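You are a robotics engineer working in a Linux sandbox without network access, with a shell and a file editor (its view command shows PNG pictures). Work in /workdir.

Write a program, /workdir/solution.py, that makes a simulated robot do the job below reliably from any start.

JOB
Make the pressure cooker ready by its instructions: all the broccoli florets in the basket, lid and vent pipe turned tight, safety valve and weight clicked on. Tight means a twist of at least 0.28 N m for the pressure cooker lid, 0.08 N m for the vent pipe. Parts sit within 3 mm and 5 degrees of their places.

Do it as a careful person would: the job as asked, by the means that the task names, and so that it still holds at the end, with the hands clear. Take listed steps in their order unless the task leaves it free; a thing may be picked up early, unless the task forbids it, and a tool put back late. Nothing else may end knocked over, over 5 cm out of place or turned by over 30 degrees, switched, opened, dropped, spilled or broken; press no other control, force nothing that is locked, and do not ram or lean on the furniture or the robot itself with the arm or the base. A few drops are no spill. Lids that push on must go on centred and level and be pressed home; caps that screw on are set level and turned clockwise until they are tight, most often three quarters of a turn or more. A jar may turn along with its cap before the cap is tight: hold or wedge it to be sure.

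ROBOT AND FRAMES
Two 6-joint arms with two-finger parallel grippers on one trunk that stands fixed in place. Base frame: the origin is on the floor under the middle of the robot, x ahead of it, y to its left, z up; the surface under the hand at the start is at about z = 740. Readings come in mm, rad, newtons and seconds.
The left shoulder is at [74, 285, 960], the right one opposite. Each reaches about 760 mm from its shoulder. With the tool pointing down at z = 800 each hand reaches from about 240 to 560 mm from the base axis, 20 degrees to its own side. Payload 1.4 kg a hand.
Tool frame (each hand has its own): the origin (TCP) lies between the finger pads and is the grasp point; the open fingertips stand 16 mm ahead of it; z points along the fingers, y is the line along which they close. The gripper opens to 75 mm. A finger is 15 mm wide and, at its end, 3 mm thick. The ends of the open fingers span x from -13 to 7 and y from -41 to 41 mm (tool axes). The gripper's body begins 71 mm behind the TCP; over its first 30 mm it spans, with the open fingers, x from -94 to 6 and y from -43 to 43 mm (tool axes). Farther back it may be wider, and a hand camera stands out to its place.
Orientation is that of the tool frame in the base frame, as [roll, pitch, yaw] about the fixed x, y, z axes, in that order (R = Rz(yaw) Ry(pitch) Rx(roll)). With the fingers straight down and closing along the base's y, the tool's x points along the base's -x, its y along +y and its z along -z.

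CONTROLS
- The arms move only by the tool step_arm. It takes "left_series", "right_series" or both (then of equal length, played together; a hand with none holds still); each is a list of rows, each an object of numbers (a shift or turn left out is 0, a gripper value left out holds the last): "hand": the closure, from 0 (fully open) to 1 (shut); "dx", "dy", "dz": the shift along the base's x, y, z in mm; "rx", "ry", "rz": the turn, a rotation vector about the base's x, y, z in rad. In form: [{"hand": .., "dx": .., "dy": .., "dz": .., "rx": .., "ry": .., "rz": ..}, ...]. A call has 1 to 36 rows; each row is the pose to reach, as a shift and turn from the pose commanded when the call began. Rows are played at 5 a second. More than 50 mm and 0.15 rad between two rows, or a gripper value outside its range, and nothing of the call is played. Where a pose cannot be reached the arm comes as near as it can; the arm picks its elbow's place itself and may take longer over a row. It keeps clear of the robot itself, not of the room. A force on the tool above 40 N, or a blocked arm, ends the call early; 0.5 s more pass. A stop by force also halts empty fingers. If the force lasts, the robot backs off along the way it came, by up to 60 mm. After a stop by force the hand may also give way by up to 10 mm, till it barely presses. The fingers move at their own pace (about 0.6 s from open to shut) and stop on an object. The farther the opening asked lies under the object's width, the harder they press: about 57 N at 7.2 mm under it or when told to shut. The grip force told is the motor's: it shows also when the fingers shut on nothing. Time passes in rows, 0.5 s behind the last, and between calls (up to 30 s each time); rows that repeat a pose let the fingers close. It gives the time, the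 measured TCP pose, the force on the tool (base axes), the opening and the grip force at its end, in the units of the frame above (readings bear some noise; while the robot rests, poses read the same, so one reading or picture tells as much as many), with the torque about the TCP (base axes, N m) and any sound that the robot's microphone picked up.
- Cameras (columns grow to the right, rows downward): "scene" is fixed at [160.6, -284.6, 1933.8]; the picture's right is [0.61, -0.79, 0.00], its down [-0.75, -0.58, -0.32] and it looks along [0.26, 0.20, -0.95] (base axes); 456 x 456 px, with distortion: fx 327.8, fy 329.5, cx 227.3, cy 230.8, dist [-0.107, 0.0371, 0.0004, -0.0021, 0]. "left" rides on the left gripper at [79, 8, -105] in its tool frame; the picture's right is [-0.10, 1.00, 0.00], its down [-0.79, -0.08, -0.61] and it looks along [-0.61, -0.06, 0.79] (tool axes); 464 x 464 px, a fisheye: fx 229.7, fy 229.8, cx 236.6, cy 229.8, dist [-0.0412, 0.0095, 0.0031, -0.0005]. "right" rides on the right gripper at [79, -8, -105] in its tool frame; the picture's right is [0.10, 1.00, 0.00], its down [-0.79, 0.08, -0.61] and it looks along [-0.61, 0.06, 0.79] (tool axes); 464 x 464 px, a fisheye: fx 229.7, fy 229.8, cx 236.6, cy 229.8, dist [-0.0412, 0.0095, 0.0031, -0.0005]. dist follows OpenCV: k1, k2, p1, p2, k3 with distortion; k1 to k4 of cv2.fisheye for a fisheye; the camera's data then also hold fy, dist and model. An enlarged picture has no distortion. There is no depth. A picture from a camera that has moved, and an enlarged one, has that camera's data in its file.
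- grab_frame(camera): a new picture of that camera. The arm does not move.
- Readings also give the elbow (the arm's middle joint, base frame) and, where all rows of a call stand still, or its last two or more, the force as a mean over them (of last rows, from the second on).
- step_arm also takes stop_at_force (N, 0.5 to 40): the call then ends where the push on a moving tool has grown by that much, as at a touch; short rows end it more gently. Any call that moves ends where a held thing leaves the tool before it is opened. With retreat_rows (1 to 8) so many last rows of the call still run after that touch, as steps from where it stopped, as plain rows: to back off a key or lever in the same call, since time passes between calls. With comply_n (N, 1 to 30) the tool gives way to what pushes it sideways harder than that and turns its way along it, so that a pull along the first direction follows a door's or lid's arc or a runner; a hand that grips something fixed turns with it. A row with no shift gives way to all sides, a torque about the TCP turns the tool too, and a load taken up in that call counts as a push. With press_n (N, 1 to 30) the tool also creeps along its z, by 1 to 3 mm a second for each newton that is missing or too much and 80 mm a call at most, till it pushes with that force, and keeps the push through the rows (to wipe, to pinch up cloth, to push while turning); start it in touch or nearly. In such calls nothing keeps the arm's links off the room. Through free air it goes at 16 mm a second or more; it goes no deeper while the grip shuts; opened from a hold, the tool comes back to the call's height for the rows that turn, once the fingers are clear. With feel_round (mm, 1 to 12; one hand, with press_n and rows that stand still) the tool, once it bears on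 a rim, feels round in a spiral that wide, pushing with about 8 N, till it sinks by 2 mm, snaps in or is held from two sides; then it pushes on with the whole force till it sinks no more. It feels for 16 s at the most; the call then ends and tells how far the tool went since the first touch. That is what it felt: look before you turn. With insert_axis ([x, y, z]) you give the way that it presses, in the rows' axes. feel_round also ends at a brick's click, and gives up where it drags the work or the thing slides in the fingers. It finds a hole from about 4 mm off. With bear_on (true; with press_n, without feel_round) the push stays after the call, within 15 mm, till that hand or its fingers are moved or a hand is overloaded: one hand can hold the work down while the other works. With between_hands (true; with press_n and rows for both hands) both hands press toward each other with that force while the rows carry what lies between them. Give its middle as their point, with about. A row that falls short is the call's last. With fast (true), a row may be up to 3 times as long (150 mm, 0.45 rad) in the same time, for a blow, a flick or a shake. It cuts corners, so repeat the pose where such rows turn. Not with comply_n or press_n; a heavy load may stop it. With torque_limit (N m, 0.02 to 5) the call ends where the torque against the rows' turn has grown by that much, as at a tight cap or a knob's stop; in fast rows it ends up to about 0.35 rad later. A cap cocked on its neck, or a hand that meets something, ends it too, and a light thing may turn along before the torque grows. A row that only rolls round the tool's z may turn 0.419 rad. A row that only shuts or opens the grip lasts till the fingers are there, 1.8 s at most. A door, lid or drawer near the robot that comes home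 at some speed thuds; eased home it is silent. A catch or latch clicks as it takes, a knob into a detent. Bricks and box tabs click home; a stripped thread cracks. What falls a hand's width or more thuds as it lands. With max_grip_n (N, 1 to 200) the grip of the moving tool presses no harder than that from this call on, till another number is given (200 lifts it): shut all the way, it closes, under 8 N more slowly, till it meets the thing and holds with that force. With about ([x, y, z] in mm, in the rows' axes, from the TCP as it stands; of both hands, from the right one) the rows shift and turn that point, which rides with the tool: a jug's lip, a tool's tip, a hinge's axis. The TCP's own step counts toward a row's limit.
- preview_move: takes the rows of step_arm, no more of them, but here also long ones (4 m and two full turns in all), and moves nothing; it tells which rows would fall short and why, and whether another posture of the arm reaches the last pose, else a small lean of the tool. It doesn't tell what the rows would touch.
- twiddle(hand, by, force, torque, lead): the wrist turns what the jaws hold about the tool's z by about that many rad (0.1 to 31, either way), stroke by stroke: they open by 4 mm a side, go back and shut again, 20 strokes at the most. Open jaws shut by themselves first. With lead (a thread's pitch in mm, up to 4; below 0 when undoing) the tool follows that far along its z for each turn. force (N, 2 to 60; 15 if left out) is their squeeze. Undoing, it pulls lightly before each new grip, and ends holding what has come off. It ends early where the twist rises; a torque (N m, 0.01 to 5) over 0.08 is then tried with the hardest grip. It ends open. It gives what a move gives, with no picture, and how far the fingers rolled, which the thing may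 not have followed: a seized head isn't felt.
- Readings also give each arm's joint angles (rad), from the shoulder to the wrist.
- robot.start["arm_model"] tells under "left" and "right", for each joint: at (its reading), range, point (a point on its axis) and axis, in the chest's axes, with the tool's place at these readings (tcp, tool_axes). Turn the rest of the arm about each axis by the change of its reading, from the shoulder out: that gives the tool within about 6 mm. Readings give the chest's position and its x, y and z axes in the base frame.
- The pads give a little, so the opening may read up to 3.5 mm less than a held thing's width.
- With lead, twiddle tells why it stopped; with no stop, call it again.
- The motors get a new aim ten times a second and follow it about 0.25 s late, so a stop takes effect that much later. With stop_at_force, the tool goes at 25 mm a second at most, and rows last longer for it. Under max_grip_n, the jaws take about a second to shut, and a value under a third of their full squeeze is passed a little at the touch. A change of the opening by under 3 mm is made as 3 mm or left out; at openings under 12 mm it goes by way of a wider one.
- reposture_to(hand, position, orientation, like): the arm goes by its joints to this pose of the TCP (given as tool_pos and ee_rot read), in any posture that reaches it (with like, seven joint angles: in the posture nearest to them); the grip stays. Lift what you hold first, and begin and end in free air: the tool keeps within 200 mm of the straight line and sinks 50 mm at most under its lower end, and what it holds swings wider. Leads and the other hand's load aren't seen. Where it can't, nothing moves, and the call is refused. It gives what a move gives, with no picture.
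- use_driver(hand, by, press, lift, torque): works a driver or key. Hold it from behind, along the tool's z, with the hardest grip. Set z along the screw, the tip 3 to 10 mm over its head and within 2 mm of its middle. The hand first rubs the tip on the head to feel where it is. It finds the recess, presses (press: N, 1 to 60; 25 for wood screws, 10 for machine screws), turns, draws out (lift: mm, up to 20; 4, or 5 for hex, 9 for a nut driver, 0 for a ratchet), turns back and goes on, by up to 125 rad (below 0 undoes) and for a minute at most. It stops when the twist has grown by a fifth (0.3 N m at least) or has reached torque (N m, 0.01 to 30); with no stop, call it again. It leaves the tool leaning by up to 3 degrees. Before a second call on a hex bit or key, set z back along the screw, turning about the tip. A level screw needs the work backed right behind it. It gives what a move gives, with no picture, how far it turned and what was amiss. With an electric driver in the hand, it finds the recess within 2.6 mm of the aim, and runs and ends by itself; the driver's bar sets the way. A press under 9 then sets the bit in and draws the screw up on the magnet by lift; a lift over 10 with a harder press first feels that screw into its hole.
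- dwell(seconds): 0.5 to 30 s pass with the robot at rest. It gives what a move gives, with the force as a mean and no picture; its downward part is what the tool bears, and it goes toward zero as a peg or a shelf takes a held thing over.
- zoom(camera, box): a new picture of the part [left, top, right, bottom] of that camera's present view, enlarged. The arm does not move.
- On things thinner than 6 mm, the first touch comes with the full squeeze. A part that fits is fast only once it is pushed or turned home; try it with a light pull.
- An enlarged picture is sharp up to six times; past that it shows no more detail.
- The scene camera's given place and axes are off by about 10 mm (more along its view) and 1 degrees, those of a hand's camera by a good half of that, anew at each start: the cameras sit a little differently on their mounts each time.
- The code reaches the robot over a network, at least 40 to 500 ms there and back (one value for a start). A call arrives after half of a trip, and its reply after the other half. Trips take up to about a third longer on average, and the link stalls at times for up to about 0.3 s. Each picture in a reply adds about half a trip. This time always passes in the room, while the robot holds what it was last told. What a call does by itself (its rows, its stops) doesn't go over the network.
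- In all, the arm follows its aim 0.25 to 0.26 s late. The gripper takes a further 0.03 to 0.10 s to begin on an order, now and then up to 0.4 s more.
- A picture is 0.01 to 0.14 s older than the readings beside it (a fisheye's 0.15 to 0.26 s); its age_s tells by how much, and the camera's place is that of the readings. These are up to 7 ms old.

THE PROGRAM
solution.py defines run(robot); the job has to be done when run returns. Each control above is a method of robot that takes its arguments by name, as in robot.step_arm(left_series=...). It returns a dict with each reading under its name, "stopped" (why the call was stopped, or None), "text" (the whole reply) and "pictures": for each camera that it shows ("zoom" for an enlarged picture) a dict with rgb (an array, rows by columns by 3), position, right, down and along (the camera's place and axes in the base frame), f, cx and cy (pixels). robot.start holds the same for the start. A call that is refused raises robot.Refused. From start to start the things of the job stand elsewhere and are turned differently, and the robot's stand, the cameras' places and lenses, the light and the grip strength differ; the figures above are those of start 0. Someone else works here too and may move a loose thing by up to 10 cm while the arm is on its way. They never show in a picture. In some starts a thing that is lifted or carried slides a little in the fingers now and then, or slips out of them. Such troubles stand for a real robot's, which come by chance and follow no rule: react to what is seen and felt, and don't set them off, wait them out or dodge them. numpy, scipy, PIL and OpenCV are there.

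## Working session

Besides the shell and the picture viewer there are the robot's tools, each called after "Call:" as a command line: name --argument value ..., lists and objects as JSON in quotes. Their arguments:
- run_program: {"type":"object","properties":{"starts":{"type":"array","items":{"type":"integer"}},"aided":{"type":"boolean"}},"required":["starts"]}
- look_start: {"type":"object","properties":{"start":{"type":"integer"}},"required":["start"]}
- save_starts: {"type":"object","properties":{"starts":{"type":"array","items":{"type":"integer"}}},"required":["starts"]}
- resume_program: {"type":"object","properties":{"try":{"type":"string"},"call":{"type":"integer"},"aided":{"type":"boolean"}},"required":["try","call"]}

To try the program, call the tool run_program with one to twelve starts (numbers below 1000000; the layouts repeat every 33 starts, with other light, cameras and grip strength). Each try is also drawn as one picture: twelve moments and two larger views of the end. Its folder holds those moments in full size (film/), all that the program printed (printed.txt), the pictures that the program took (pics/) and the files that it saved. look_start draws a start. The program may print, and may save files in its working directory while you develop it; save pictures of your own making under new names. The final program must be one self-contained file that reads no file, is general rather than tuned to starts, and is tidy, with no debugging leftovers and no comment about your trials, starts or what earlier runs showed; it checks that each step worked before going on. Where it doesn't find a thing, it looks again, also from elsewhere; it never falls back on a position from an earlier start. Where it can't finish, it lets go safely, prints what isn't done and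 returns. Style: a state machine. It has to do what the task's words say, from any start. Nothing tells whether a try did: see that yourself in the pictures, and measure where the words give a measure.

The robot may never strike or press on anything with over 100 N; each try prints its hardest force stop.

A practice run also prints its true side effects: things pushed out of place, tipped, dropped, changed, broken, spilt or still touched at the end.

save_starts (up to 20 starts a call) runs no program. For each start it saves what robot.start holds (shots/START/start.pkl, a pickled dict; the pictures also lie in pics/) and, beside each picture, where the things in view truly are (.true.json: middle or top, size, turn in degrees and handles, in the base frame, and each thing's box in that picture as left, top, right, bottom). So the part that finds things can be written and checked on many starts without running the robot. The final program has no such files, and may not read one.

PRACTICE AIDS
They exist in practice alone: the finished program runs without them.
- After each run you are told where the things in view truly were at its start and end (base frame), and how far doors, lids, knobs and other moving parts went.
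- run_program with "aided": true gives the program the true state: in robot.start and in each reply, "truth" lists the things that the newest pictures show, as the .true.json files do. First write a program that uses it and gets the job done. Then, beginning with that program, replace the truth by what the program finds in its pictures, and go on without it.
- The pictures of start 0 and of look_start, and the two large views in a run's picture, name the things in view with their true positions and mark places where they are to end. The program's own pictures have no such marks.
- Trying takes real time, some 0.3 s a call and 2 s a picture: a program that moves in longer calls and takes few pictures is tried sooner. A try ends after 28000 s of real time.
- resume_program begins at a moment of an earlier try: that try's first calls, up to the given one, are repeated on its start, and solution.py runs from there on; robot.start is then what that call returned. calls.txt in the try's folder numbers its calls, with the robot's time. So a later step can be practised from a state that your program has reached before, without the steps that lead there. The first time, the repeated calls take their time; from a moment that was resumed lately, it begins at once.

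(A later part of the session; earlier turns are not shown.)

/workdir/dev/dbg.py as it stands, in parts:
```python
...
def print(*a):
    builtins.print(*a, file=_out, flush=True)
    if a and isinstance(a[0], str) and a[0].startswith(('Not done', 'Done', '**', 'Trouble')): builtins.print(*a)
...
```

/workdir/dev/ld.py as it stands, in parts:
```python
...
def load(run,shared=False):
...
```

View /workdir/runs/029_start9/film.png

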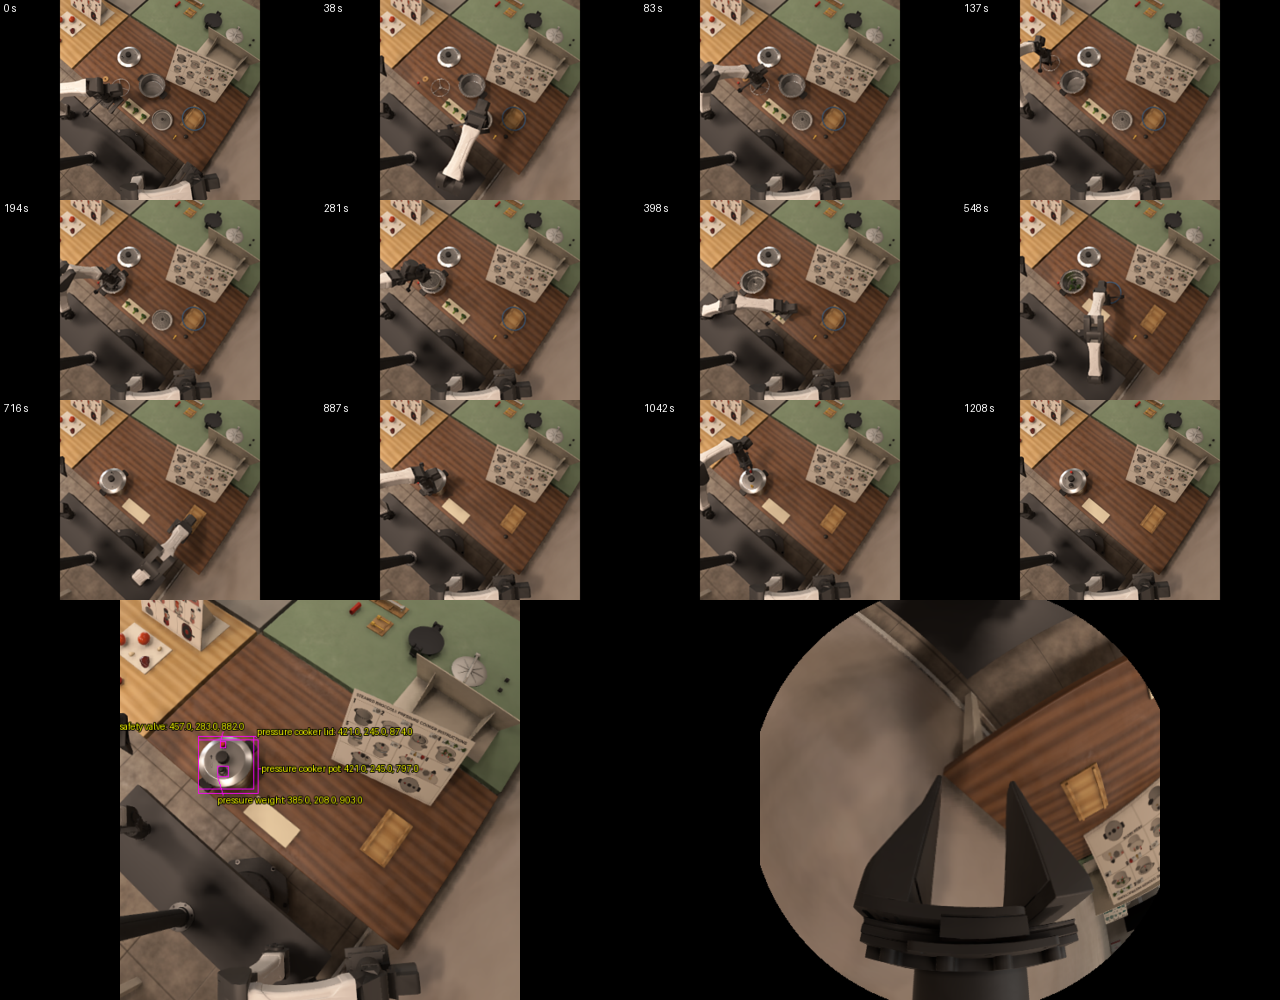

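Call:
run_program --starts '[67,4,6,41]' --aided true

```text
start 67: the program ran to its end; ended at 292 s after 151 calls; force stops 0; side effects: none; picture: runs/030_start67/film.png
truly, at the start (base frame, mm): pressure cooker pot middle [620.0, 10.0, 797.0], turned -90.0 degrees; steamer trivet middle [479.0, 215.0, 752.0], turned -69.0 degrees; steamer basket middle [485.0, -190.0, 777.0], turned -90.0 degrees; broccoli floret middle [430.0, 85.0, 768.0], turned -90.0 degrees; broccoli floret middle [430.0, 10.0, 769.0], turned -90.0 degrees; broccoli floret middle [423.0, -71.0, 768.0], turned -18.0 degrees; sealing ring middle [658.0, -318.0, 759.0], turned -89.0 degrees; pressure cooker lid middle [740.0, 280.0, 769.0], turned -162.0 degrees; safety valve middle [466.0, 430.0, 750.0], turned -24.0 degrees; vent pipe middle [486.0, -396.0, 748.0], turned 150.0 degrees; pressure weight middle [431.0, -359.0, 756.0], turned -26.0 degrees; cream prep board middle [435.0, 10.0, 744.0], turned -90.0 degrees; valve holder middle [460.0, 360.0, 744.0], turned -90.0 degrees
truly, at the end (base frame, mm): pressure cooker pot middle [620.0, 10.0, 797.0], turned -90.0 degrees; steamer trivet middle [479.0, 215.0, 752.0], turned -69.0 degrees; steamer basket middle [485.0, -190.0, 777.0], turned -90.0 degrees; broccoli floret middle [430.0, 85.0, 768.0], turned -90.0 degrees; broccoli floret middle [430.0, 10.0, 769.0], turned -90.0 degrees; broccoli floret middle [423.0, -71.0, 768.0], turned -18.0 degrees; sealing ring middle [658.0, -318.0, 759.0], turned -89.0 degrees; pressure cooker lid middle [842.0, 275.0, 769.0], turned -154.0 degrees; safety valve middle [466.0, 430.0, 750.0], turned -24.0 degrees; vent pipe middle [486.0, -396.0, 748.0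], turned 150.0 degrees; pressure weight middle [431.0, -359.0, 756.0], turned -26.0 degrees; valve holder middle [460.0, 360.0, 744.0], turned -90.0 degrees
Trouble: the fingers missed the lid.
Trouble: the fingers missed the lid.
Trouble: the lid is out of reach.
Trouble: the lid is out of reach.
Not done: trivet in the pot, basket on the trivet, florets in the basket, sealing ring on the pot, lid on the pot, lid turned tight, vent pipe turned tight, safety valve clicked on, weight clicked on

start 4: the program ran to its end; ended at 1508 s after 723 calls; force stops 0; side effects: none; picture: runs/030_start4/film.png
truly, at the start (base frame, mm): pressure cooker pot middle [520.0, 60.0, 797.0], turned -90.0 degrees; steamer trivet middle [377.0, 272.0, 752.0], turned -78.0 degrees; steamer basket middle [373.0, -147.0, 777.0], turned -89.0 degrees; broccoli floret middle [330.0, 135.0, 768.0], turned -90.0 degrees; broccoli floret middle [276.0, 70.0, 764.0], turned 106.0 degrees; broccoli floret middle [345.0, -25.0, 768.0], turned -169.0 degrees; sealing ring middle [586.0, -204.0, 759.0], turned -75.0 degrees; pressure cooker lid middle [720.0, 348.0, 769.0], turned 140.0 degrees; safety valve middle [522.0, 322.0, 750.0], turned 68.0 degrees; vent pipe middle [405.0, -336.0, 748.0], turned -108.0 degrees; pressure weight middle [353.0, -319.0, 756.0], turned 45.0 degrees; cream prep board middle [335.0, 60.0, 744.0], turned -90.0 degrees; long drying board middle [586.0, -204.0, 747.0], turned -75.0 degrees; valve holder middle [360.0, 410.0, 744.0], turned -90.0 degrees
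truly, at the end (base frame, mm): pressure cooker pot middle [372.0, 303.0, 797.0], turned 0.0 degrees; pressure cooker lid middle [372.0, 303.0, 874.0], turned 49.0 degrees; safety valve middle [344.0, 259.0, 887.0], turned 15.0 degrees; vent pipe middle [406.0, 342.0, 888.0], turned 18.0 degrees; pressure weight middle [353.0, -319.0, 756.0], turned 45.0 degrees; valve holder middle [360.0, 410.0, 744.0], turned -90.0 degrees
Trouble: the safety valve does not go onto its seat.
Trouble: the safety valve does not go onto its seat.
Trouble: the safety valve does not stand on its seat.
Trouble: the safety valve cannot be made out.
Not done: safety valve clicked on, weight clicked on

start 6: the program ran to its end; ended at 1019 s after 617 calls; force stops 0; side effects: none; picture: runs/030_start6/film.png
truly, at the start (base frame, mm): pressure cooker pot middle [626.0, 8.0, 797.0], turned -95.0 degrees; steamer trivet middle [469.0, 339.0, 752.0], turned -180.0 degrees; steamer basket middle [435.0, -90.0, 777.0], turned -90.0 degrees; broccoli floret middle [379.0, 182.0, 768.0], turned -76.0 degrees; broccoli floret middle [398.0, 109.0, 769.0], turned -76.0 degrees; broccoli floret middle [416.0, 37.0, 768.0], turned -76.0 degrees; sealing ring middle [567.0, -273.0, 759.0], turned -105.0 degrees; pressure cooker lid middle [754.0, 295.0, 769.0], turned -107.0 degrees; safety valve middle [580.0, 349.0, 750.0], turned 143.0 degrees; vent pipe middle [390.0, -226.0, 748.0], turned 68.0 degrees; pressure weight middle [419.0, -361.0, 756.0], turned 45.0 degrees; cream prep board middle [402.0, 111.0, 744.0], turned -76.0 degrees; long drying board middle [567.0, -273.0, 747.0], turned -105.0 degrees; valve holder middle [410.0, 460.0, 744.0], turned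 -90.0 degrees
truly, at the end (base frame, mm): pressure cooker pot middle [414.0, 341.0, 797.0], turned -170.0 degrees; pressure cooker lid middle [414.0, 341.0, 874.0], turned 60.0 degrees; safety valve middle [388.0, 296.0, 882.0], turned -113.0 degrees; vent pipe middle [440.0, 386.0, 887.0], turned -24.0 degrees; pressure weight middle [440.0, 386.0, 903.0], turned -118.0 degrees; valve holder middle [410.0, 460.0, 744.0], turned -90.0 degrees; long drying board middle [567.0, -274.0, 747.0], turned -105.0 degrees
Done.

start 41: the program ran to its end; ended at 1067 s after 563 calls; force stops 0; side effects: none; picture: runs/030_start41/film.png
truly, at the start (base frame, mm): pressure cooker pot middle [520.0, 10.0, 797.0], turned -90.0 degrees; steamer trivet middle [389.0, 207.0, 752.0], turned -74.0 degrees; steamer basket middle [431.0, -194.0, 777.0], turned -88.0 degrees; broccoli floret middle [330.0, 85.0, 768.0], turned -90.0 degrees; broccoli floret middle [329.0, 0.0, 769.0], turned 171.0 degrees; broccoli floret middle [330.0, -65.0, 768.0], turned -90.0 degrees; sealing ring middle [537.0, -376.0, 759.0], turned -93.0 degrees; pressure cooker lid middle [646.0, 339.0, 769.0], turned 67.0 degrees; safety valve middle [371.0, 356.0, 751.0], turned -68.0 degrees; vent pipe middle [395.0, -352.0, 748.0], turned -13.0 degrees; pressure weight middle [321.0, -392.0, 756.0], turned -96.0 degrees; cream prep board middle [335.0, 10.0, 744.0], turned -90.0 degrees; long drying board middle [537.0, -376.0, 747.0], turned -93.0 degrees; valve holder middle [371.0, 356.0, 744.0], turned -68.0 degrees
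truly, at the end (base frame, mm): pressure cooker pot middle [413.0, 250.0, 797.0], turned -5.0 degrees; pressure cooker lid middle [413.0, 250.0, 874.0], turned -25.0 degrees; safety valve middle [365.0, 272.0, 882.0], turned -84.0 degrees; vent pipe middle [460.0, 228.0, 887.0], turned 170.0 degrees; pressure weight middle [460.0, 228.0, 903.0], turned -65.0 degrees; valve holder middle [371.0, 357.0, 744.0], turned -68.0 degrees; long drying board middle [537.0, -376.0, 747.0], turned -93.0 degrees
Done.
```

```bash
cd /workdir; cut -c1-220 runs/030_start67/debug.txt | head -70
```

```text
== look_around call 0 cpu 0
== draw_lid call 32 cpu 14
   #20 far_lid s0.55 v0.90 at [754.8 268.6 738.9] tilt [-0.1  1.1] d [14.2 -7.2 -1.1] 
   #21 far_lid s0.52 v0.86 at [754.3 268.5 741.1] tilt [-0.   0.8] d [-0.6 -1.1  1.3] 
   shut 0.0 force 38.8 moved [-2.8 -0.4 -8.3] F [-0.1 -0.7  1.7]
Trouble: the fingers missed the lid.
== recover call 44 cpu 15
== draw_lid call 46 cpu 15
   #22 far_lid s0.55 v0.91 at [774.8 267.  739.6] tilt [-0.1  0.8] d [20.2 -2.2 -0.9] 
   #23 far_lid s0.55 v0.88 at [774.8 268.4 740.1] tilt [-0.1  0.5] d [-0.2  0.7  0.4] 
   #24 far_lid s0.53 v0.87 at [774.2 271.2 741.4] tilt [0.1 0.3] d [-0.7  2.4  1.3] 
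   shut 23.8 force 50.2 moved [-1.3  0.5 -4.2] F [-1.6 -0.8  1.9]
   !! stopped left stopped in row 6 (left hand): the held thing left the tool; the commanded pose is now the measured one
   #25 far_lid s0.60 v0.87 at [782.8 268.7 739.9] tilt [ 0.7 -0.2] d [25.4 -1.7  5.5] 
   #26 far_lid s0.54 v0.89 at [784. 270. 740.] tilt [-0.1  0.6] d [0.9 1.5 0. ] 
   #27 far_lid s0.53 v0.85 at [783.6 270.3 740.8] tilt [-0.1  0.3] d [-0.5 -0.1  0.8] 
   shut 23.0 force 50.5 moved [-1.   0.3 -4.6] F [-3.4 -0.7  3.5]
   !! stopped left stopped in row 6 (left hand): the held thing left the tool; the commanded pose is now the measured one
   #28 far_lid s0.61 v0.84 at [794.7 269.3 740.5] tilt [ 0.6 -0.1] d [25.2 -7.   8.2] 
   #29 far_lid s0.53 v0.88 at [795.7 273.5 742.2] tilt [-0.5 -0.6] d [0.8 4.4 1.7] 
   #30 far_lid s0.49 v0.85 at [797.4 270.  742.2] tilt [-1.2 -1.2] d [ 2.  -3.4  0.6] 
   shut 23.5 force 50.0 moved [ 0.5 -0.1  1. ] F [ 1.2  0.4 -0.2]
   !! stopped left stopped in row 8 (left hand): the held thing left the tool; the commanded pose is now the measured one
   #31 far_lid s0.58 v1.00 at [801.1 272.7 741.2] tilt [ 0.3 -0.6] d [20.4 -3.1 -0. ] 
   #32 far_lid s0.54 v0.88 at [801.9 267.8 740.2] tilt [-0.2  0.6] d [ 0.9 -4.6 -0.8] 
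   #33 far_lid s0.52 v0.85 at [801.4 268.3 741.1] tilt [-0.1  0.3] d [-0.6  0.3  0.9] 
   shut 23.3 force 50.0 moved [-1.1  0.2 -3.9] F [-0.7 -0.3  2. ]
   !! stopped left stopped in row 7 (left hand): the held thing left the tool; the commanded pose is now the measured one
   #34 far_lid s0.60 v0.86 at [812.1 267.7 740.1] tilt [ 0.4 -0.2] d [26.  -1.4  7.9] 
   #35 far_lid s0.49 v0.84 at [812.1 271.5 740.8] tilt [-0.3 -0.3] d [-0.1  4.   0.7] 
   #36 far_lid s0.45 v0.82 at [813.  271.1 741. ] tilt [-0.5 -0.6] d [ 1.  -0.3  0.3] 
   shut 0.0 force 38.3 moved [ 1.  -0.5  3.4] F [ 0.5 -0.5  0.1]
Trouble: the fingers missed the lid.
== recover call 119 cpu 19
== draw_lid call 121 cpu 19
   #37 far_lid s0.54 v0.89 at [829.7 264.4 740.2] tilt [-0.4  0.4] d [17.1 -6.5 -0.6] 
   #38 far_lid s0.52 v0.85 at [829.6 267.5 742.2] tilt [-0.4  0.4] d [-0.  3.  2.] 
   shut 20.9 force 50.4 moved [-1.6 -0.1 -4.8] F [-4.5 -0.5  3. ]
   !! stopped left stopped in row 4 (left hand): the held thing left the tool; the commanded pose is now the measured one
   #39 far_lid s0.62 v0.86 at [845.1 266.  740.3] tilt [ 0.4 -0.3] d [20.  -5.5  2.3] 
   #40 far_lid s0.48 v0.84 at [844.1 269.  739.8] tilt [-0.  -0.1] d [-1.   3.1 -0.4] 
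   #41 far_lid s0.43 v0.83 at [846.3 267.4 741.6] tilt [-0.7 -0.7] d [ 2.2 -1.5  1.8] 
   ~~ ['left hand out of reach, approached as far as the arm can: row 21 (row 21: the arm is stretched; short by 5.0 mm and 0.0 rad)']
   ~~ ['left hand out of reach, approached as far as the arm can: row 2 (row 2: the arm is stretched; short by 4.0 mm and 0.0 rad)']
   ~~ ['left hand out of reach, approached as far as the arm can: row 2 (row 2: the arm is stretched; short by 4.0 mm and 0.017 rad)']
   shut 23.5 force 50.6 moved [1.5 0.5 6. ] F [-1.7  1.   0.6]
   !! stopped left stopped in row 7 (left hand): the held thing left the tool; the commanded pose is now the measured one
   #42 far_lid s0.59 v1.00 at [855.6 267.1 741.3] tilt [ 0.1 -0.4] d [21.3  0.1  1.8] 
Trouble: the lid is out of reach.
== recover call 150 cpu 21
== draw_lid call 150 cpu 21
Trouble: the lid is out of reach.
== finish call 150 cpu 21
Not done: trivet in the pot, basket on the trivet, florets in the basket, sealing ring on the pot, lid on the pot, lid turned tight, vent pipe turned tight, safety valve clicked on, weight clicked on
```

```bash
cd /workdir && sed -n '/== put_valve/,$p' runs/030_start4/debug.txt | grep -v 'lid s0' | cut -c1-200 | head -70
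```

```text
== put_valve call 490 cpu 37
   #115 valve s0.79 v1.00 at [530.7 319.3 739.5] tilt [0.6 0. ] d [ 0.1  1.4 -0.5] true [522.0, 322.0, 750.0] y68 t0 err [ 8.8 -2.7 -0.5]
   #115 valve s0.80 v1.00 at [530.7 319.3 739.5] tilt [0.5 0. ] d [ 0.1  1.4 -0.5] true [522.0, 322.0, 750.0] y68 t0 err [ 8.8 -2.7 -0.5]
   plan safety valve: left cost 16.1 lean 1 roll 54 spot None
   #116 valve s0.80 v1.00 at [531.8 321.1 739. ] tilt [0.  0.1] d [ 0.9  1.8 -0.7] true [522.0, 322.0, 750.0] y68 t0 err [ 9.8 -0.8 -1. ]
   #117 valve s0.55 v1.00 at [531.9 321.3 739.1] tilt [ 0.2 -0. ] d [ 0.2  0.1 -0.4] true [522.0, 322.0, 750.0] y68 t0 err [10.  -0.7 -0.9]
   shut 16.0 force 58.2 moved [-0.2 -0.2  0.1] F [-0.4  0.  -0.3]
   #118 valve s0.68 v0.52 at [533.3 322.5 765.8] tilt [0.4 0.2] d [ 0.9  1.5 -0.7] true [521.0, 323.0, 779.0] y67 t1 err [12.4 -0.5 -3.2]
   #118 valve s0.69 v0.52 at [533.3 322.6 765.9] tilt [ 0.3 -0.2] d [ 0.9  1.4 -0.7] true [521.0, 323.0, 779.0] y67 t1 err [12.4 -0.5 -3.1]
   #118 valve s0.67 v0.52 at [533.2 322.5 765.8] tilt [0.6 0.5] d [ 0.9  1.5 -0.7] true [521.0, 323.0, 779.0] y67 t1 err [12.4 -0.5 -3.2]
   #118 valve s0.69 v0.52 at [533.4 322.7 765.9] tilt [-0.  -0.7] d [ 0.8  1.4 -0.7] true [521.0, 323.0, 779.0] y67 t1 err [12.4 -0.5 -3.1]
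   #118 valve s0.66 v0.52 at [533.2 322.4 765.8] tilt [0.9 1. ] d [ 1.   1.6 -0.7] true [521.0, 323.0, 779.0] y67 t1 err [12.4 -0.5 -3.2]
   #120 valve s0.60 v0.52 at [351.1 261.3 905. ] tilt [-0.3 -0.1] d [-1.  -0.8  2. ] true [339.0, 263.0, 914.0] y47 t1 err [12.  -1.7  1. ]
   #120 valve s0.60 v0.52 at [351.1 261.4 905. ] tilt [-0.6 -0.3] d [-1.1 -0.8  2. ] true [339.0, 263.0, 914.0] y47 t1 err [12.  -1.7  1. ]
   #120 valve s0.59 v0.52 at [351.  261.3 905. ] tilt [-0.   0.2] d [-1.  -0.7  2. ] true [339.0, 263.0, 914.0] y47 t1 err [12.  -1.7  1. ]
   #120 valve s0.61 v0.52 at [351.2 261.4 905.1] tilt [-1.1 -0.7] d [-1.1 -0.9  2. ] true [339.0, 263.0, 914.0] y47 t1 err [12.  -1.7  1.1]
   #120 valve s0.59 v0.52 at [350.9 261.2 905. ] tilt [0.4 0.5] d [-0.9 -0.7  2. ] true [339.0, 263.0, 914.0] y47 t1 err [12.  -1.7  1. ]
   #120 socket s0.62 v0.73 at [353.6 259.1 880.7] tilt [ 0.7 -0.1] d [ 0.1 -0.3  0.1] 
   miss [-2.2  2.9 24.4] [-1.8 -0.2] 0.62
   #121 valve s0.55 v0.52 at [353.4 259.1 901.3] tilt [ 0.3 -0.2] d [ 0.   0.  -0.1] true [342.0, 260.0, 911.0] y47 t1 err [11.4 -1.   0.3]
   #121 valve s0.56 v0.52 at [353.4 259.1 901.3] tilt [ 0.  -0.4] d [-0.  -0.  -0.1] true [342.0, 260.0, 911.0] y47 t1 err [11.4 -1.   0.3]
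   #121 valve s0.55 v0.52 at [353.3 259.  901.3] tilt [0.6 0.1] d [ 0.   0.  -0.1] true [342.0, 260.0, 911.0] y47 t1 err [11.4 -1.   0.3]
   #121 valve s0.56 v0.52 at [353.5 259.1 901.3] tilt [-0.4 -0.8] d [-0.1 -0.1 -0. ] true [342.0, 260.0, 911.0] y47 t1 err [11.4 -1.   0.3]
   #121 valve s0.54 v0.52 at [353.3 258.9 901.2] tilt [1.  0.5] d [ 0.1  0.1 -0.1] true [342.0, 260.0, 911.0] y47 t1 err [11.4 -1.   0.2]
   #121 socket s0.62 v0.67 at [353.  259.2 880.7] tilt [ 0.7 -0.1] d [-0.7  0.1  0.1] 
   miss [ 0.3 -0.  20.6] [-1.2 -0.5] 0.62
   #123 valve s0.56 v0.52 at [351.8 258.  878.2] tilt [ 0.9 -0. ] d [-1.2 -1.1  1.7] true [342.0, 260.0, 886.0] y46 t3 err [10.  -2.   2.2]
   #123 valve s0.59 v0.52 at [351.8 257.9 878.4] tilt [ 0.6 -0.2] d [-1.3 -1.2  1.9] true [342.0, 260.0, 886.0] y46 t3 err [ 9.9 -2.1  2.4]
   #123 valve s0.58 v0.52 at [351.7 257.9 878.3] tilt [1.2 0.2] d [-1.2 -1.1  1.8] true [342.0, 260.0, 886.0] y46 t3 err [ 9.9 -2.1  2.3]
   #123 valve s0.56 v0.52 at [351.9 258.1 878.4] tilt [ 0.1 -0.6] d [-1.3 -1.2  1.9] true [342.0, 260.0, 886.0] y46 t3 err [ 9.9 -2.   2.4]
   #123 valve s0.58 v0.52 at [351.7 257.8 878.2] tilt [1.6 0.6] d [-1.1 -1.1  1.7] true [342.0, 260.0, 886.0] y46 t3 err [ 9.9 -2.1  2.2]
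   on lid [-1.2 -1.3 -2.2] z 900.7 [353.6 259.3] F [-1.8  0.8  5.6] T [100. -40. -60.] roll 40 open 16.6
   #125 valve s0.73 v0.56 at [354.7 259.9 899.7] tilt [ 0.6 -0.2] d [ 0.9  1.  -1.6] true [344.0, 260.0, 908.0] y45 t3 err [10.8 -0.1  1.7]
   #125 valve s0.73 v0.56 at [354.7 260.  899.7] tilt [ 0.3 -0.5] d [ 0.9  1.  -1.5] true [344.0, 260.0, 908.0] y45 t3 err [10.8 -0.1  1.7]
   #125 valve s0.73 v0.56 at [354.7 259.9 899.6] tilt [ 0.9 -0. ] d [ 0.9  1.  -1.6] true [344.0, 260.0, 908.0] y45 t3 err [10.8 -0.1  1.6]
   #125 valve s0.72 v0.56 at [354.7 259.9 900. ] tilt [-0.2 -0.9] d [ 0.8  0.8 -1.2] true [344.0, 260.0, 908.0] y45 t3 err [10.7 -0.2  2. ]
   #125 valve s0.72 v0.56 at [354.6 259.9 899.5] tilt [1.3 0.4] d [ 1.   1.1 -1.8] true [344.0, 260.0, 908.0] y45 t3 err [10.8 -0.1  1.5]
   #125 socket s0.62 v0.65 at [352.6 259.8 881.1] tilt [0.8 0.1] d [ 0.5 -1.1  0. ] 
   miss [ 1.8 -0.2 18.6] [-0.6 -0.5] 0.62
   #126 valve s0.75 v0.56 at [352.4 259.9 903.3] tilt [ 0.7 -0.2] d [0. 0. 0.] true [341.0, 260.0, 912.0] y46 t3 err [11.6 -0.1  1.3]
   #126 valve s0.76 v0.56 at [352.5 260.  903.3] tilt [ 0.4 -0.4] d [-0.  -0.   0.1] true [341.0, 260.0, 912.0] y46 t3 err [11.6 -0.1  1.3]
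   #126 valve s0.75 v0.56 at [352.4 259.9 903.2] tilt [1.  0.1] d [ 0.1  0.1 -0.1] true [341.0, 260.0, 912.0] y46 t3 err [11.6 -0.1  1.2]
   #126 valve s0.74 v0.54 at [352.5 260.  903.5] tilt [-0.  -0.8] d [-0.1 -0.1  0.2] true [341.0, 260.0, 912.0] y46 t3 err [11.5 -0.2  1.5]
   #126 valve s0.74 v0.56 at [352.4 259.9 903.1] tilt [1.4 0.4] d [ 0.1  0.1 -0.1] true [341.0, 260.0, 912.0] y46 t3 err [11.6 -0.1  1.1]
   #126 socket s0.61 v0.65 at [352.8 259.8 881.2] tilt [0.8 0.2] d [ 0.2 -0.   0. ] 
   miss [-0.6  0.2 22.2] [-0.5 -0.5] 0.61
   ~~ ['the left tool went since the first touch: [-0.3, 0.1, 0.3]']
   #128 valve s0.66 v0.54 at [352.  260.4 878.1] tilt [0.5 1.4] d [-0.9 -0.7  1.3] true [342.0, 261.0, 886.0] y45 t5 err [10.1 -0.3  2.1]
   #128 valve s0.67 v0.54 at [352.  260.5 878.1] tilt [0.2 1.2] d [-1.  -0.8  1.4] true [342.0, 261.0, 886.0] y45 t5 err [10.  -0.3  2.1]
   #128 valve s0.68 v0.56 at [351.9 260.4 878.1] tilt [0.8 1.6] d [-0.9 -0.7  1.3] true [342.0, 261.0, 886.0] y45 t5 err [10.  -0.3  2.1]
   #128 valve s0.66 v0.54 at [352.1 260.5 878.2] tilt [-0.2  0.8] d [-1.  -0.8  1.5] true [342.0, 261.0, 886.0] y45 t5 err [10.  -0.4  2.2]
   #128 valve s0.68 v0.56 at [351.8 260.3 878. ] tilt [1.2 2. ] d [-0.9 -0.6  1.2] true [342.0, 261.0, 886.0] y45 t5 err [10.  -0.3  2. ]
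   on lid [-2.  -0.1 -1.8] z 900.4 [353.9 262.3] F [ 2.8 -0.5  9.6] T [120. -30.  20.] roll 40 open 16.6
   #130 valve s0.74 v0.56 at [354.4 262.5 900.9] tilt [ 0.4 -0.6] d [ 0.8  0.6 -0.9] true [344.0, 264.0, 909.0] y46 t3 err [10.5 -1.6  1.9]
   #130 valve s0.75 v0.56 at [354.4 262.6 900.9] tilt [ 0.1 -0.8] d [ 0.7  0.6 -0.8] true [344.0, 264.0, 909.0] y46 t3 err [10.5 -1.6  1.9]
   #130 valve s0.74 v0.56 at [354.4 262.5 900.8] tilt [ 0.6 -0.3] d [ 0.8  0.6 -0.9] true [344.0, 264.0, 909.0] y46 t3 err [10.5 -1.6  1.8]
   #130 valve s0.72 v0.56 at [354.5 262.6 901.1] tilt [-0.4 -1.2] d [ 0.7  0.5 -0.6] true [344.0, 264.0, 909.0] y46 t3 err [10.4 -1.7  2.1]
   #130 valve s0.73 v0.56 at [354.3 262.4 900.8] tilt [1.1 0. ] d [ 0.9  0.6 -1. ] true [344.0, 264.0, 909.0] y46 t3 err [10.5 -1.6  1.8]
   #130 socket s0.61 v0.76 at [352.2 258.8 881.4] tilt [0.8 0.2] d [-0.9 -0.2  0. ] 
   miss [ 2.6  3.3 19.6] [-0.9 -0.8] 0.61
   #131 valve s0.76 v0.54 at [353.  260.5 902.4] tilt [ 0.9 -0.4] d [ 0.1  0.1 -0.2] true [343.0, 262.0, 910.0] y46 t4 err [10.2 -1.6  2.4]
   #131 valve s0.76 v0.54 at [353.  260.5 902.6] tilt [ 0.6 -0.7] d [ 0.   0.  -0.1] true [343.0, 262.0, 910.0] y46 t4 err [10.1 -1.6  2.6]
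   #131 valve s0.75 v0.54 at [353.  260.5 902.4] tilt [ 1.2 -0.2] d [ 0.1  0.1 -0.3] true [343.0, 262.0, 910.0] y46 t4 err [10.2 -1.6  2.4]
   #131 valve s0.77 v0.54 at [353.1 260.5 902.7] tilt [ 0.2 -1. ] d [-0. -0.  0.] true [343.0, 262.0, 910.0] y46 t4 err [10.1 -1.7  2.7]
   #131 valve s0.74 v0.54 at [352.9 260.4 902.3] tilt [1.6 0.2] d [ 0.2  0.2 -0.4] true [343.0, 262.0, 910.0] y46 t4 err [10.2 -1.6  2.3]
   #131 socket s0.62 v0.69 at [352.1 258.6 881.4] tilt [0.8 0.1] d [-0.1 -0.2  0. ] 
   miss [ 1.   1.7 21.3] [-0.8 -1.1] 0.62
   #132 valve s0.75 v0.54 at [352.2 257.9 902. ] tilt [0.7 0.3] d [ 0.   0.1 -0.2] true [342.0, 259.0, 910.0] y45 t5 err [10.3 -1.1  2. ]
   #132 valve s0.75 v0.54 at [352.2 257.9 902. ] tilt [0.4 0. ] d [-0.   0.1 -0.2] true [342.0, 259.0, 910.0] y45 t5 err [10.3 -1.1  2. ]
   #132 valve s0.75 v0.54 at [352.1 257.8 901.9] tilt [1.  0.5] d [ 0.1  0.2 -0.3] true [342.0, 259.0, 910.0] y45 t5 err [10.3 -1.1  1.9]
```

```bash
cd /workdir && python3 dev/see.py 030_start4 119 120 121 122 123 126 && cat dev/see.py | head -40
```

```text
import sys,pickle,glob,cv2,numpy as np
run=sorted(glob.glob('/workdir/runs/%s*'%sys.argv[1]))[0]; L=pickle.load(open(run+'/log.pkl','rb')); ims=[]
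a=sys.argv[2:]; raw='-r' in a; big='-b' in a; a=[x for x in a if x[0]!='-' or x[1].isdigit()]
idx=[]
for x in a: idx+=list(range(*map(int,x.split(':')))) if ':' in x else [int(x)]
S=2 if big else 1
for i in idx:
    e=L[i]; im=cv2.imdecode(e['pic']['rgb'],1); im=cv2.resize(im,None,fx=S,fy=S,interpolation=cv2.INTER_CUBIC); im=(255*(im/255.)**.7).astype(np.uint8)
    best={}
    for f in e['fits']:
        if f['name'] not in best or f['score']>best[f['name']]['score']: best[f['name']]=f
    for f,c in zip([] if raw else best.values(),[(0,255,0),(255,0,255),(0,255,255),(255,255,0)]):
        for p in f['pixels']: cv2.circle(im,tuple(int(round(k)) for k in (p+.5)*S-.5),S-1,c,-1)
    cv2.putText(im,'%d %s'%(i,' '.join('%s %.2f'%(f['name'],f['score']) for f in best.values())),(4,14),0,.45,(255,255,0),1); ims.append(im)
c=min(len(ims),2 if big else 3 if len(ims) in(3,5,6,9) else 4)
while len(ims)%c: ims.append(0*ims[0])
cv2.imwrite('/workdir/tmp/a.png',np.vstack([np.hstack(ims[i:i+c]) for i in range(0,len(ims),c)])[...,::-1])
```

View /workdir/tmp/a.png

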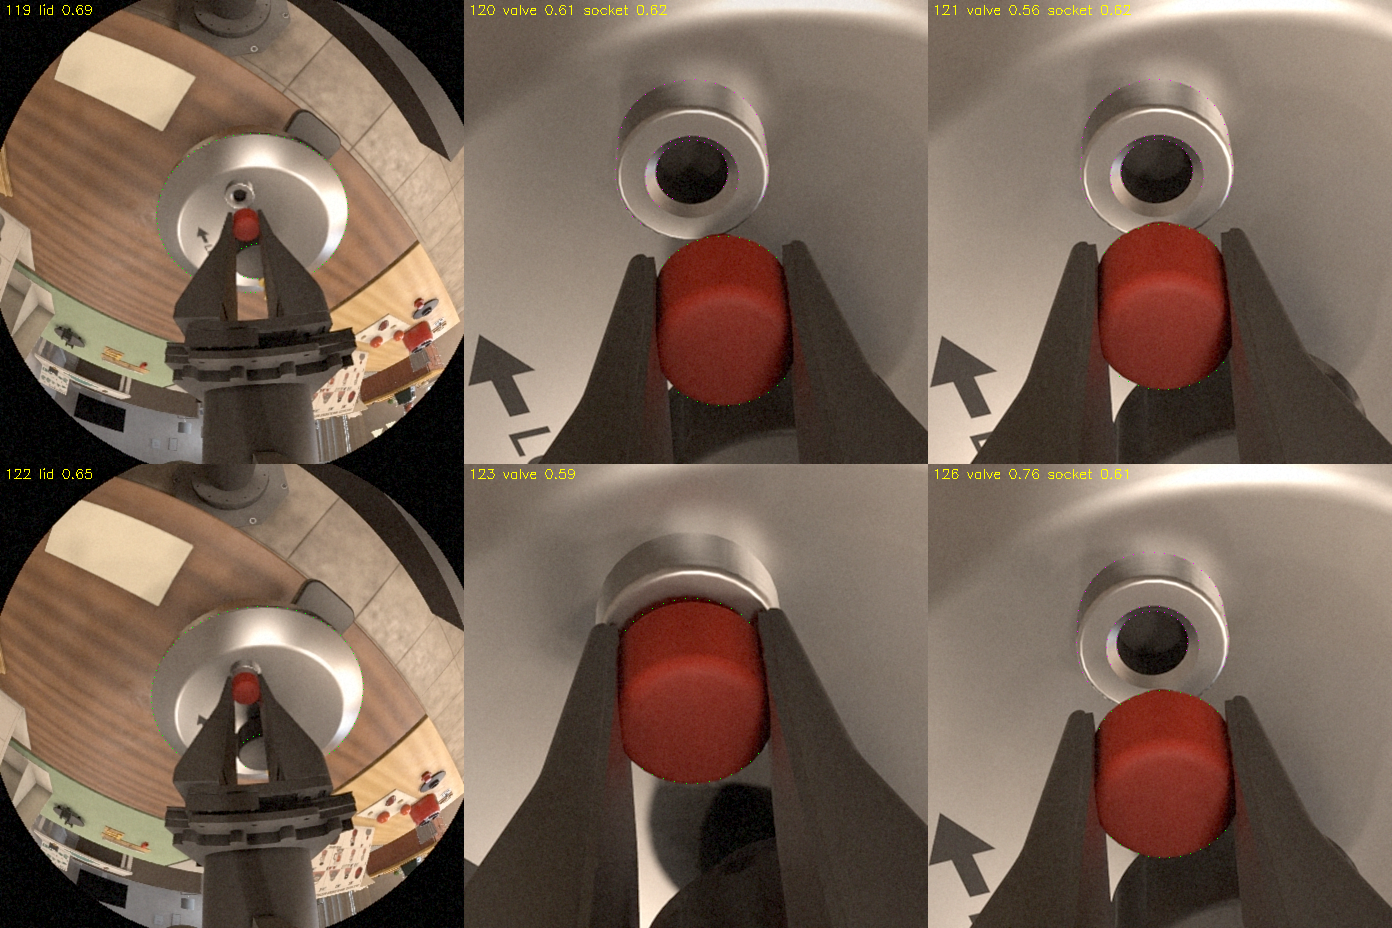

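```bash
cd /workdir && cat > tmp/k1.py <<'E'
import pickle,numpy as np,sys
np.set_printoptions(precision=1,suppress=True,linewidth=200)
L=pickle.load(open('runs/030_start4/log.pkl','rb'))
for i in range(108,134):
    e=L[i]
    print(i,e['tag'],[(t['name'].split()[-1],t['centre'],t['yaw'],t['tilt']) for t in e['truth'] or [] if t['name'].split()[-1] in('lid','pipe','valve')], [(f['name'],f['frame'][:3,3]) for f in e['fits'] if f['name'] in('lid','socket')][:1])
print(np.degrees(L[120]['errors'][:8]),L[120]['errors'][8:11],np.degrees(L[120]['errors'][11:]))
print(L[120]['mount'])
E
python3 tmp/k1.py; cat dev/src/55_calib.py
```

```text
108 put_pipe [('lid', [374.0, 301.0, 874.0], 51.0, 0), ('valve', [522.0, 322.0, 750.0], 68.0, 0), ('pipe', [407.0, 342.0, 888.0], -103.0, 0)] []
109 put_pipe [('lid', [374.0, 301.0, 874.0], 51.0, 0), ('valve', [522.0, 322.0, 750.0], 68.0, 0), ('pipe', [407.0, 342.0, 888.0], -103.0, 0)] []
110 put_pipe [('lid', [374.0, 301.0, 874.0], 51.0, 0), ('valve', [522.0, 322.0, 750.0], 68.0, 0), ('pipe', [407.0, 342.0, 888.0], 40.0, 0)] []
111 put_pipe [('lid', [374.0, 301.0, 874.0], 51.0, 0), ('valve', [522.0, 322.0, 750.0], 68.0, 0), ('pipe', [407.0, 342.0, 888.0], 40.0, 0)] []
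112 put_pipe [('lid', [374.0, 301.0, 874.0], 51.0, 0), ('valve', [522.0, 322.0, 750.0], 68.0, 0), ('pipe', [407.0, 342.0, 888.0], 20.0, 0)] [('lid', array([387.6, 300.3, 846.3]))]
113 put_pipe [('lid', [374.0, 301.0, 874.0], 51.0, 0), ('valve', [522.0, 322.0, 750.0], 68.0, 0), ('pipe', [407.0, 342.0, 888.0], 20.0, 0)] [('lid', array([385.7, 299.9, 845.7]))]
114 put_pipe [('lid', [374.0, 301.0, 874.0], 51.0, 0), ('valve', [522.0, 322.0, 750.0], 68.0, 0), ('pipe', [407.0, 342.0, 888.0], 20.0, 0)] []
115 put_valve [('lid', [374.0, 301.0, 874.0], 51.0, 0), ('valve', [522.0, 322.0, 750.0], 68.0, 0), ('pipe', [407.0, 342.0, 888.0], 20.0, 0)] []
116 put_valve [('lid', [374.0, 301.0, 874.0], 51.0, 0), ('valve', [522.0, 322.0, 750.0], 68.0, 0), ('pipe', [407.0, 342.0, 888.0], 20.0, 0)] []
117 put_valve [('lid', [374.0, 301.0, 874.0], 51.0, 0), ('valve', [522.0, 322.0, 750.0], 68.0, 0), ('pipe', [407.0, 342.0, 888.0], 20.0, 0)] []
118 put_valve [('lid', [374.0, 301.0, 874.0], 51.0, 0), ('valve', [521.0, 323.0, 779.0], 67.0, 1), ('pipe', [407.0, 342.0, 888.0], 20.0, 0)] []
119 put_valve [('lid', [374.0, 301.0, 874.0], 51.0, 0), ('valve', [339.0, 263.0, 914.0], 47.0, 1), ('pipe', [407.0, 342.0, 888.0], 20.0, 0)] [('lid', array([386.8, 299.6, 845.8]))]
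120 put_valve [('lid', [374.0, 301.0, 874.0], 51.0, 0), ('valve', [339.0, 263.0, 914.0], 47.0, 1), ('pipe', [407.0, 342.0, 888.0], 20.0, 0)] [('socket', array([353.6, 259.1, 880.7]))]
121 put_valve [('lid', [374.0, 301.0, 874.0], 51.0, 0), ('valve', [342.0, 260.0, 911.0], 47.0, 1), ('pipe', [407.0, 342.0, 888.0], 20.0, 0)] [('socket', array([353. , 259.2, 880.7]))]
122 put_valve [('lid', [374.0, 301.0, 874.0], 51.0, 0), ('valve', [342.0, 260.0, 886.0], 46.0, 3), ('pipe', [407.0, 342.0, 888.0], 20.0, 0)] [('lid', array([386.2, 299.6, 846. ]))]
123 put_valve [('lid', [374.0, 301.0, 874.0], 51.0, 0), ('valve', [342.0, 260.0, 886.0], 46.0, 3), ('pipe', [407.0, 342.0, 888.0], 20.0, 0)] []
124 put_valve [('lid', [374.0, 301.0, 874.0], 51.0, 0), ('valve', [344.0, 260.0, 908.0], 45.0, 3), ('pipe', [407.0, 342.0, 888.0], 20.0, 0)] [('lid', array([385.6, 300.8, 846. ]))]
125 put_valve [('lid', [374.0, 301.0, 874.0], 51.0, 0), ('valve', [344.0, 260.0, 908.0], 45.0, 3), ('pipe', [407.0, 342.0, 888.0], 20.0, 0)] [('socket', array([352.6, 259.8, 881.1]))]
126 put_valve [('lid', [374.0, 301.0, 874.0], 51.0, 0), ('valve', [341.0, 260.0, 912.0], 46.0, 3), ('pipe', [407.0, 342.0, 888.0], 20.0, 0)] [('socket', array([352.8, 259.8, 881.2]))]
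127 put_valve [('lid', [374.0, 301.0, 874.0], 51.0, 0), ('valve', [342.0, 261.0, 886.0], 45.0, 5), ('pipe', [407.0, 342.0, 888.0], 20.0, 0)] [('lid', array([386.4, 302. , 845.6]))]
128 put_valve [('lid', [374.0, 301.0, 874.0], 51.0, 0), ('valve', [342.0, 261.0, 886.0], 45.0, 5), ('pipe', [407.0, 342.0, 888.0], 20.0, 0)] []
129 put_valve [('lid', [374.0, 301.0, 874.0], 51.0, 0), ('valve', [344.0, 264.0, 909.0], 46.0, 3), ('pipe', [407.0, 342.0, 888.0], 20.0, 0)] [('lid', array([385.5, 299.6, 846.3]))]
130 put_valve [('lid', [374.0, 301.0, 874.0], 51.0, 0), ('valve', [344.0, 264.0, 909.0], 46.0, 3), ('pipe', [407.0, 342.0, 888.0], 20.0, 0)] [('socket', array([352.2, 258.8, 881.4]))]
131 put_valve [('lid', [374.0, 301.0, 874.0], 51.0, 0), ('valve', [343.0, 262.0, 910.0], 46.0, 4), ('pipe', [407.0, 342.0, 888.0], 20.0, 0)] [('socket', array([352.1, 258.6, 881.4]))]
132 put_valve [('lid', [374.0, 301.0, 874.0], 51.0, 0), ('valve', [342.0, 259.0, 910.0], 45.0, 5), ('pipe', [407.0, 342.0, 888.0], 20.0, 0)] [('socket', array([352.2, 259.3, 881.5]))]
133 put_valve [('lid', [374.0, 301.0, 874.0], 51.0, 0), ('valve', [343.0, 261.0, 910.0], 45.0, 6), ('pipe', [407.0, 342.0, 888.0], 20.0, 0)] [('socket', array([351.9, 259.1, 881.5]))]
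[ 0.  -0.4 -0.8  1.2 -0.5 -2.7  1.4 -0.9] [-1.9  0.2  7.8] [ 0.1 -0.2 -0.1]
[[  -0.1   -0.8   -0.6   87.3]
 [   1.    -0.1   -0.1    1.8]
 [  -0.    -0.6    0.8 -107.2]
 [   0.     0.     0.     1. ]]


# ---------------------------------------------------------------- calibrating the arms on what they see

ERROR_SPREAD = np.r_[rad([0.4, 0.5, 0.7, 0.7, 1.3, 2.0, 2.0, 4.0]), 4.0, 4.0, 4.0, rad([0.4, 0.4, 0.4])]


class Calibration:
    """Finds both arms' errors from sightings of things that stand upright on the table and have not moved."""

    def __init__(self, arms):
        self.arms, self.sightings, self.marks = list(arms), [], {}

    def add(self, view, frame, thing, level):
        """The thing was seen at this frame; its foot is known to be at that level."""
        local = inverse(view.camera) @ frame
        point = apply(frame, thing.pivot * UP)
        self.marks.setdefault(thing.mark, point[:2].copy())
        self.sightings.append((view.arm, view.reading, apply(local, thing.pivot * UP), local[:3, 2], thing.mark,
                               level + thing.pivot, not thing.small))

    def solve(self, rounds=2):
        marks = list(self.marks)
        size = 28 + 2 * len(marks)
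        for _ in range(rounds):
            prior = np.r_[np.tile(ERROR_SPREAD, 2), np.full(2 * len(marks), 1000.0)] ** -2
            normal = np.diag(prior)
            pull = -prior * np.r_[self.arms[0].errors, self.arms[1].errors, np.zeros(2 * len(marks))]
            for arm, reading, local_point, local_axis, mark, height, wide in self.sightings:
                tool = arm.actual(reading)
                camera = arm.camera(tool)
                point, axis = apply(camera, local_point), camera[:3, :3] @ local_axis
                hinges = arm.hinges(reading) + [(tool[:3, 3], one) for one in tool[:3, :3].T]
                origins, axes = (np.array(part) for part in zip(*hinges))
                turns = np.vstack([np.cross(axes, point - origins).T, np.cross(axes, UP).T[:2]])
                slope = np.zeros((5, size))
                first = 14 * self.arms.index(arm)
                slope[:, first:first + 14] = np.hstack([turns[:, :8], np.eye(5)[:, :3], turns[:, 8:]])
                first = 28 + 2 * marks.index(mark)
                slope[:2, first:first + 2] = -np.eye(2)
                sight, distance = unit(point - camera[:3, 3]), norm(point - camera[:3, 3])
                along = np.outer(sight, sight)
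                weight = np.eye(5) / (0.01 + distance / 30000 if wide else 0.05)
                weight[:3, :3] = (np.eye(3) - along) / (0.5 + (distance / 280) ** 2) + along / (1 + (distance / 150) ** 2)
                miss = weight @ np.r_[self.marks[mark] - point[:2], height - point[2], -axis[:2]]
                slope = weight @ slope
                trust = 1 / (1 + miss @ miss / 30)
                normal += trust * slope.T @ slope
                pull += trust * slope.T @ miss
            change = np.linalg.solve(normal, pull)
            for index, arm in enumerate(self.arms):
                arm.errors = arm.errors + change[14 * index:14 * index + 14]
            for index, mark in enumerate(marks):
                self.marks[mark] = self.marks[mark] + change[28 + 2 * index:30 + 2 * index]
```

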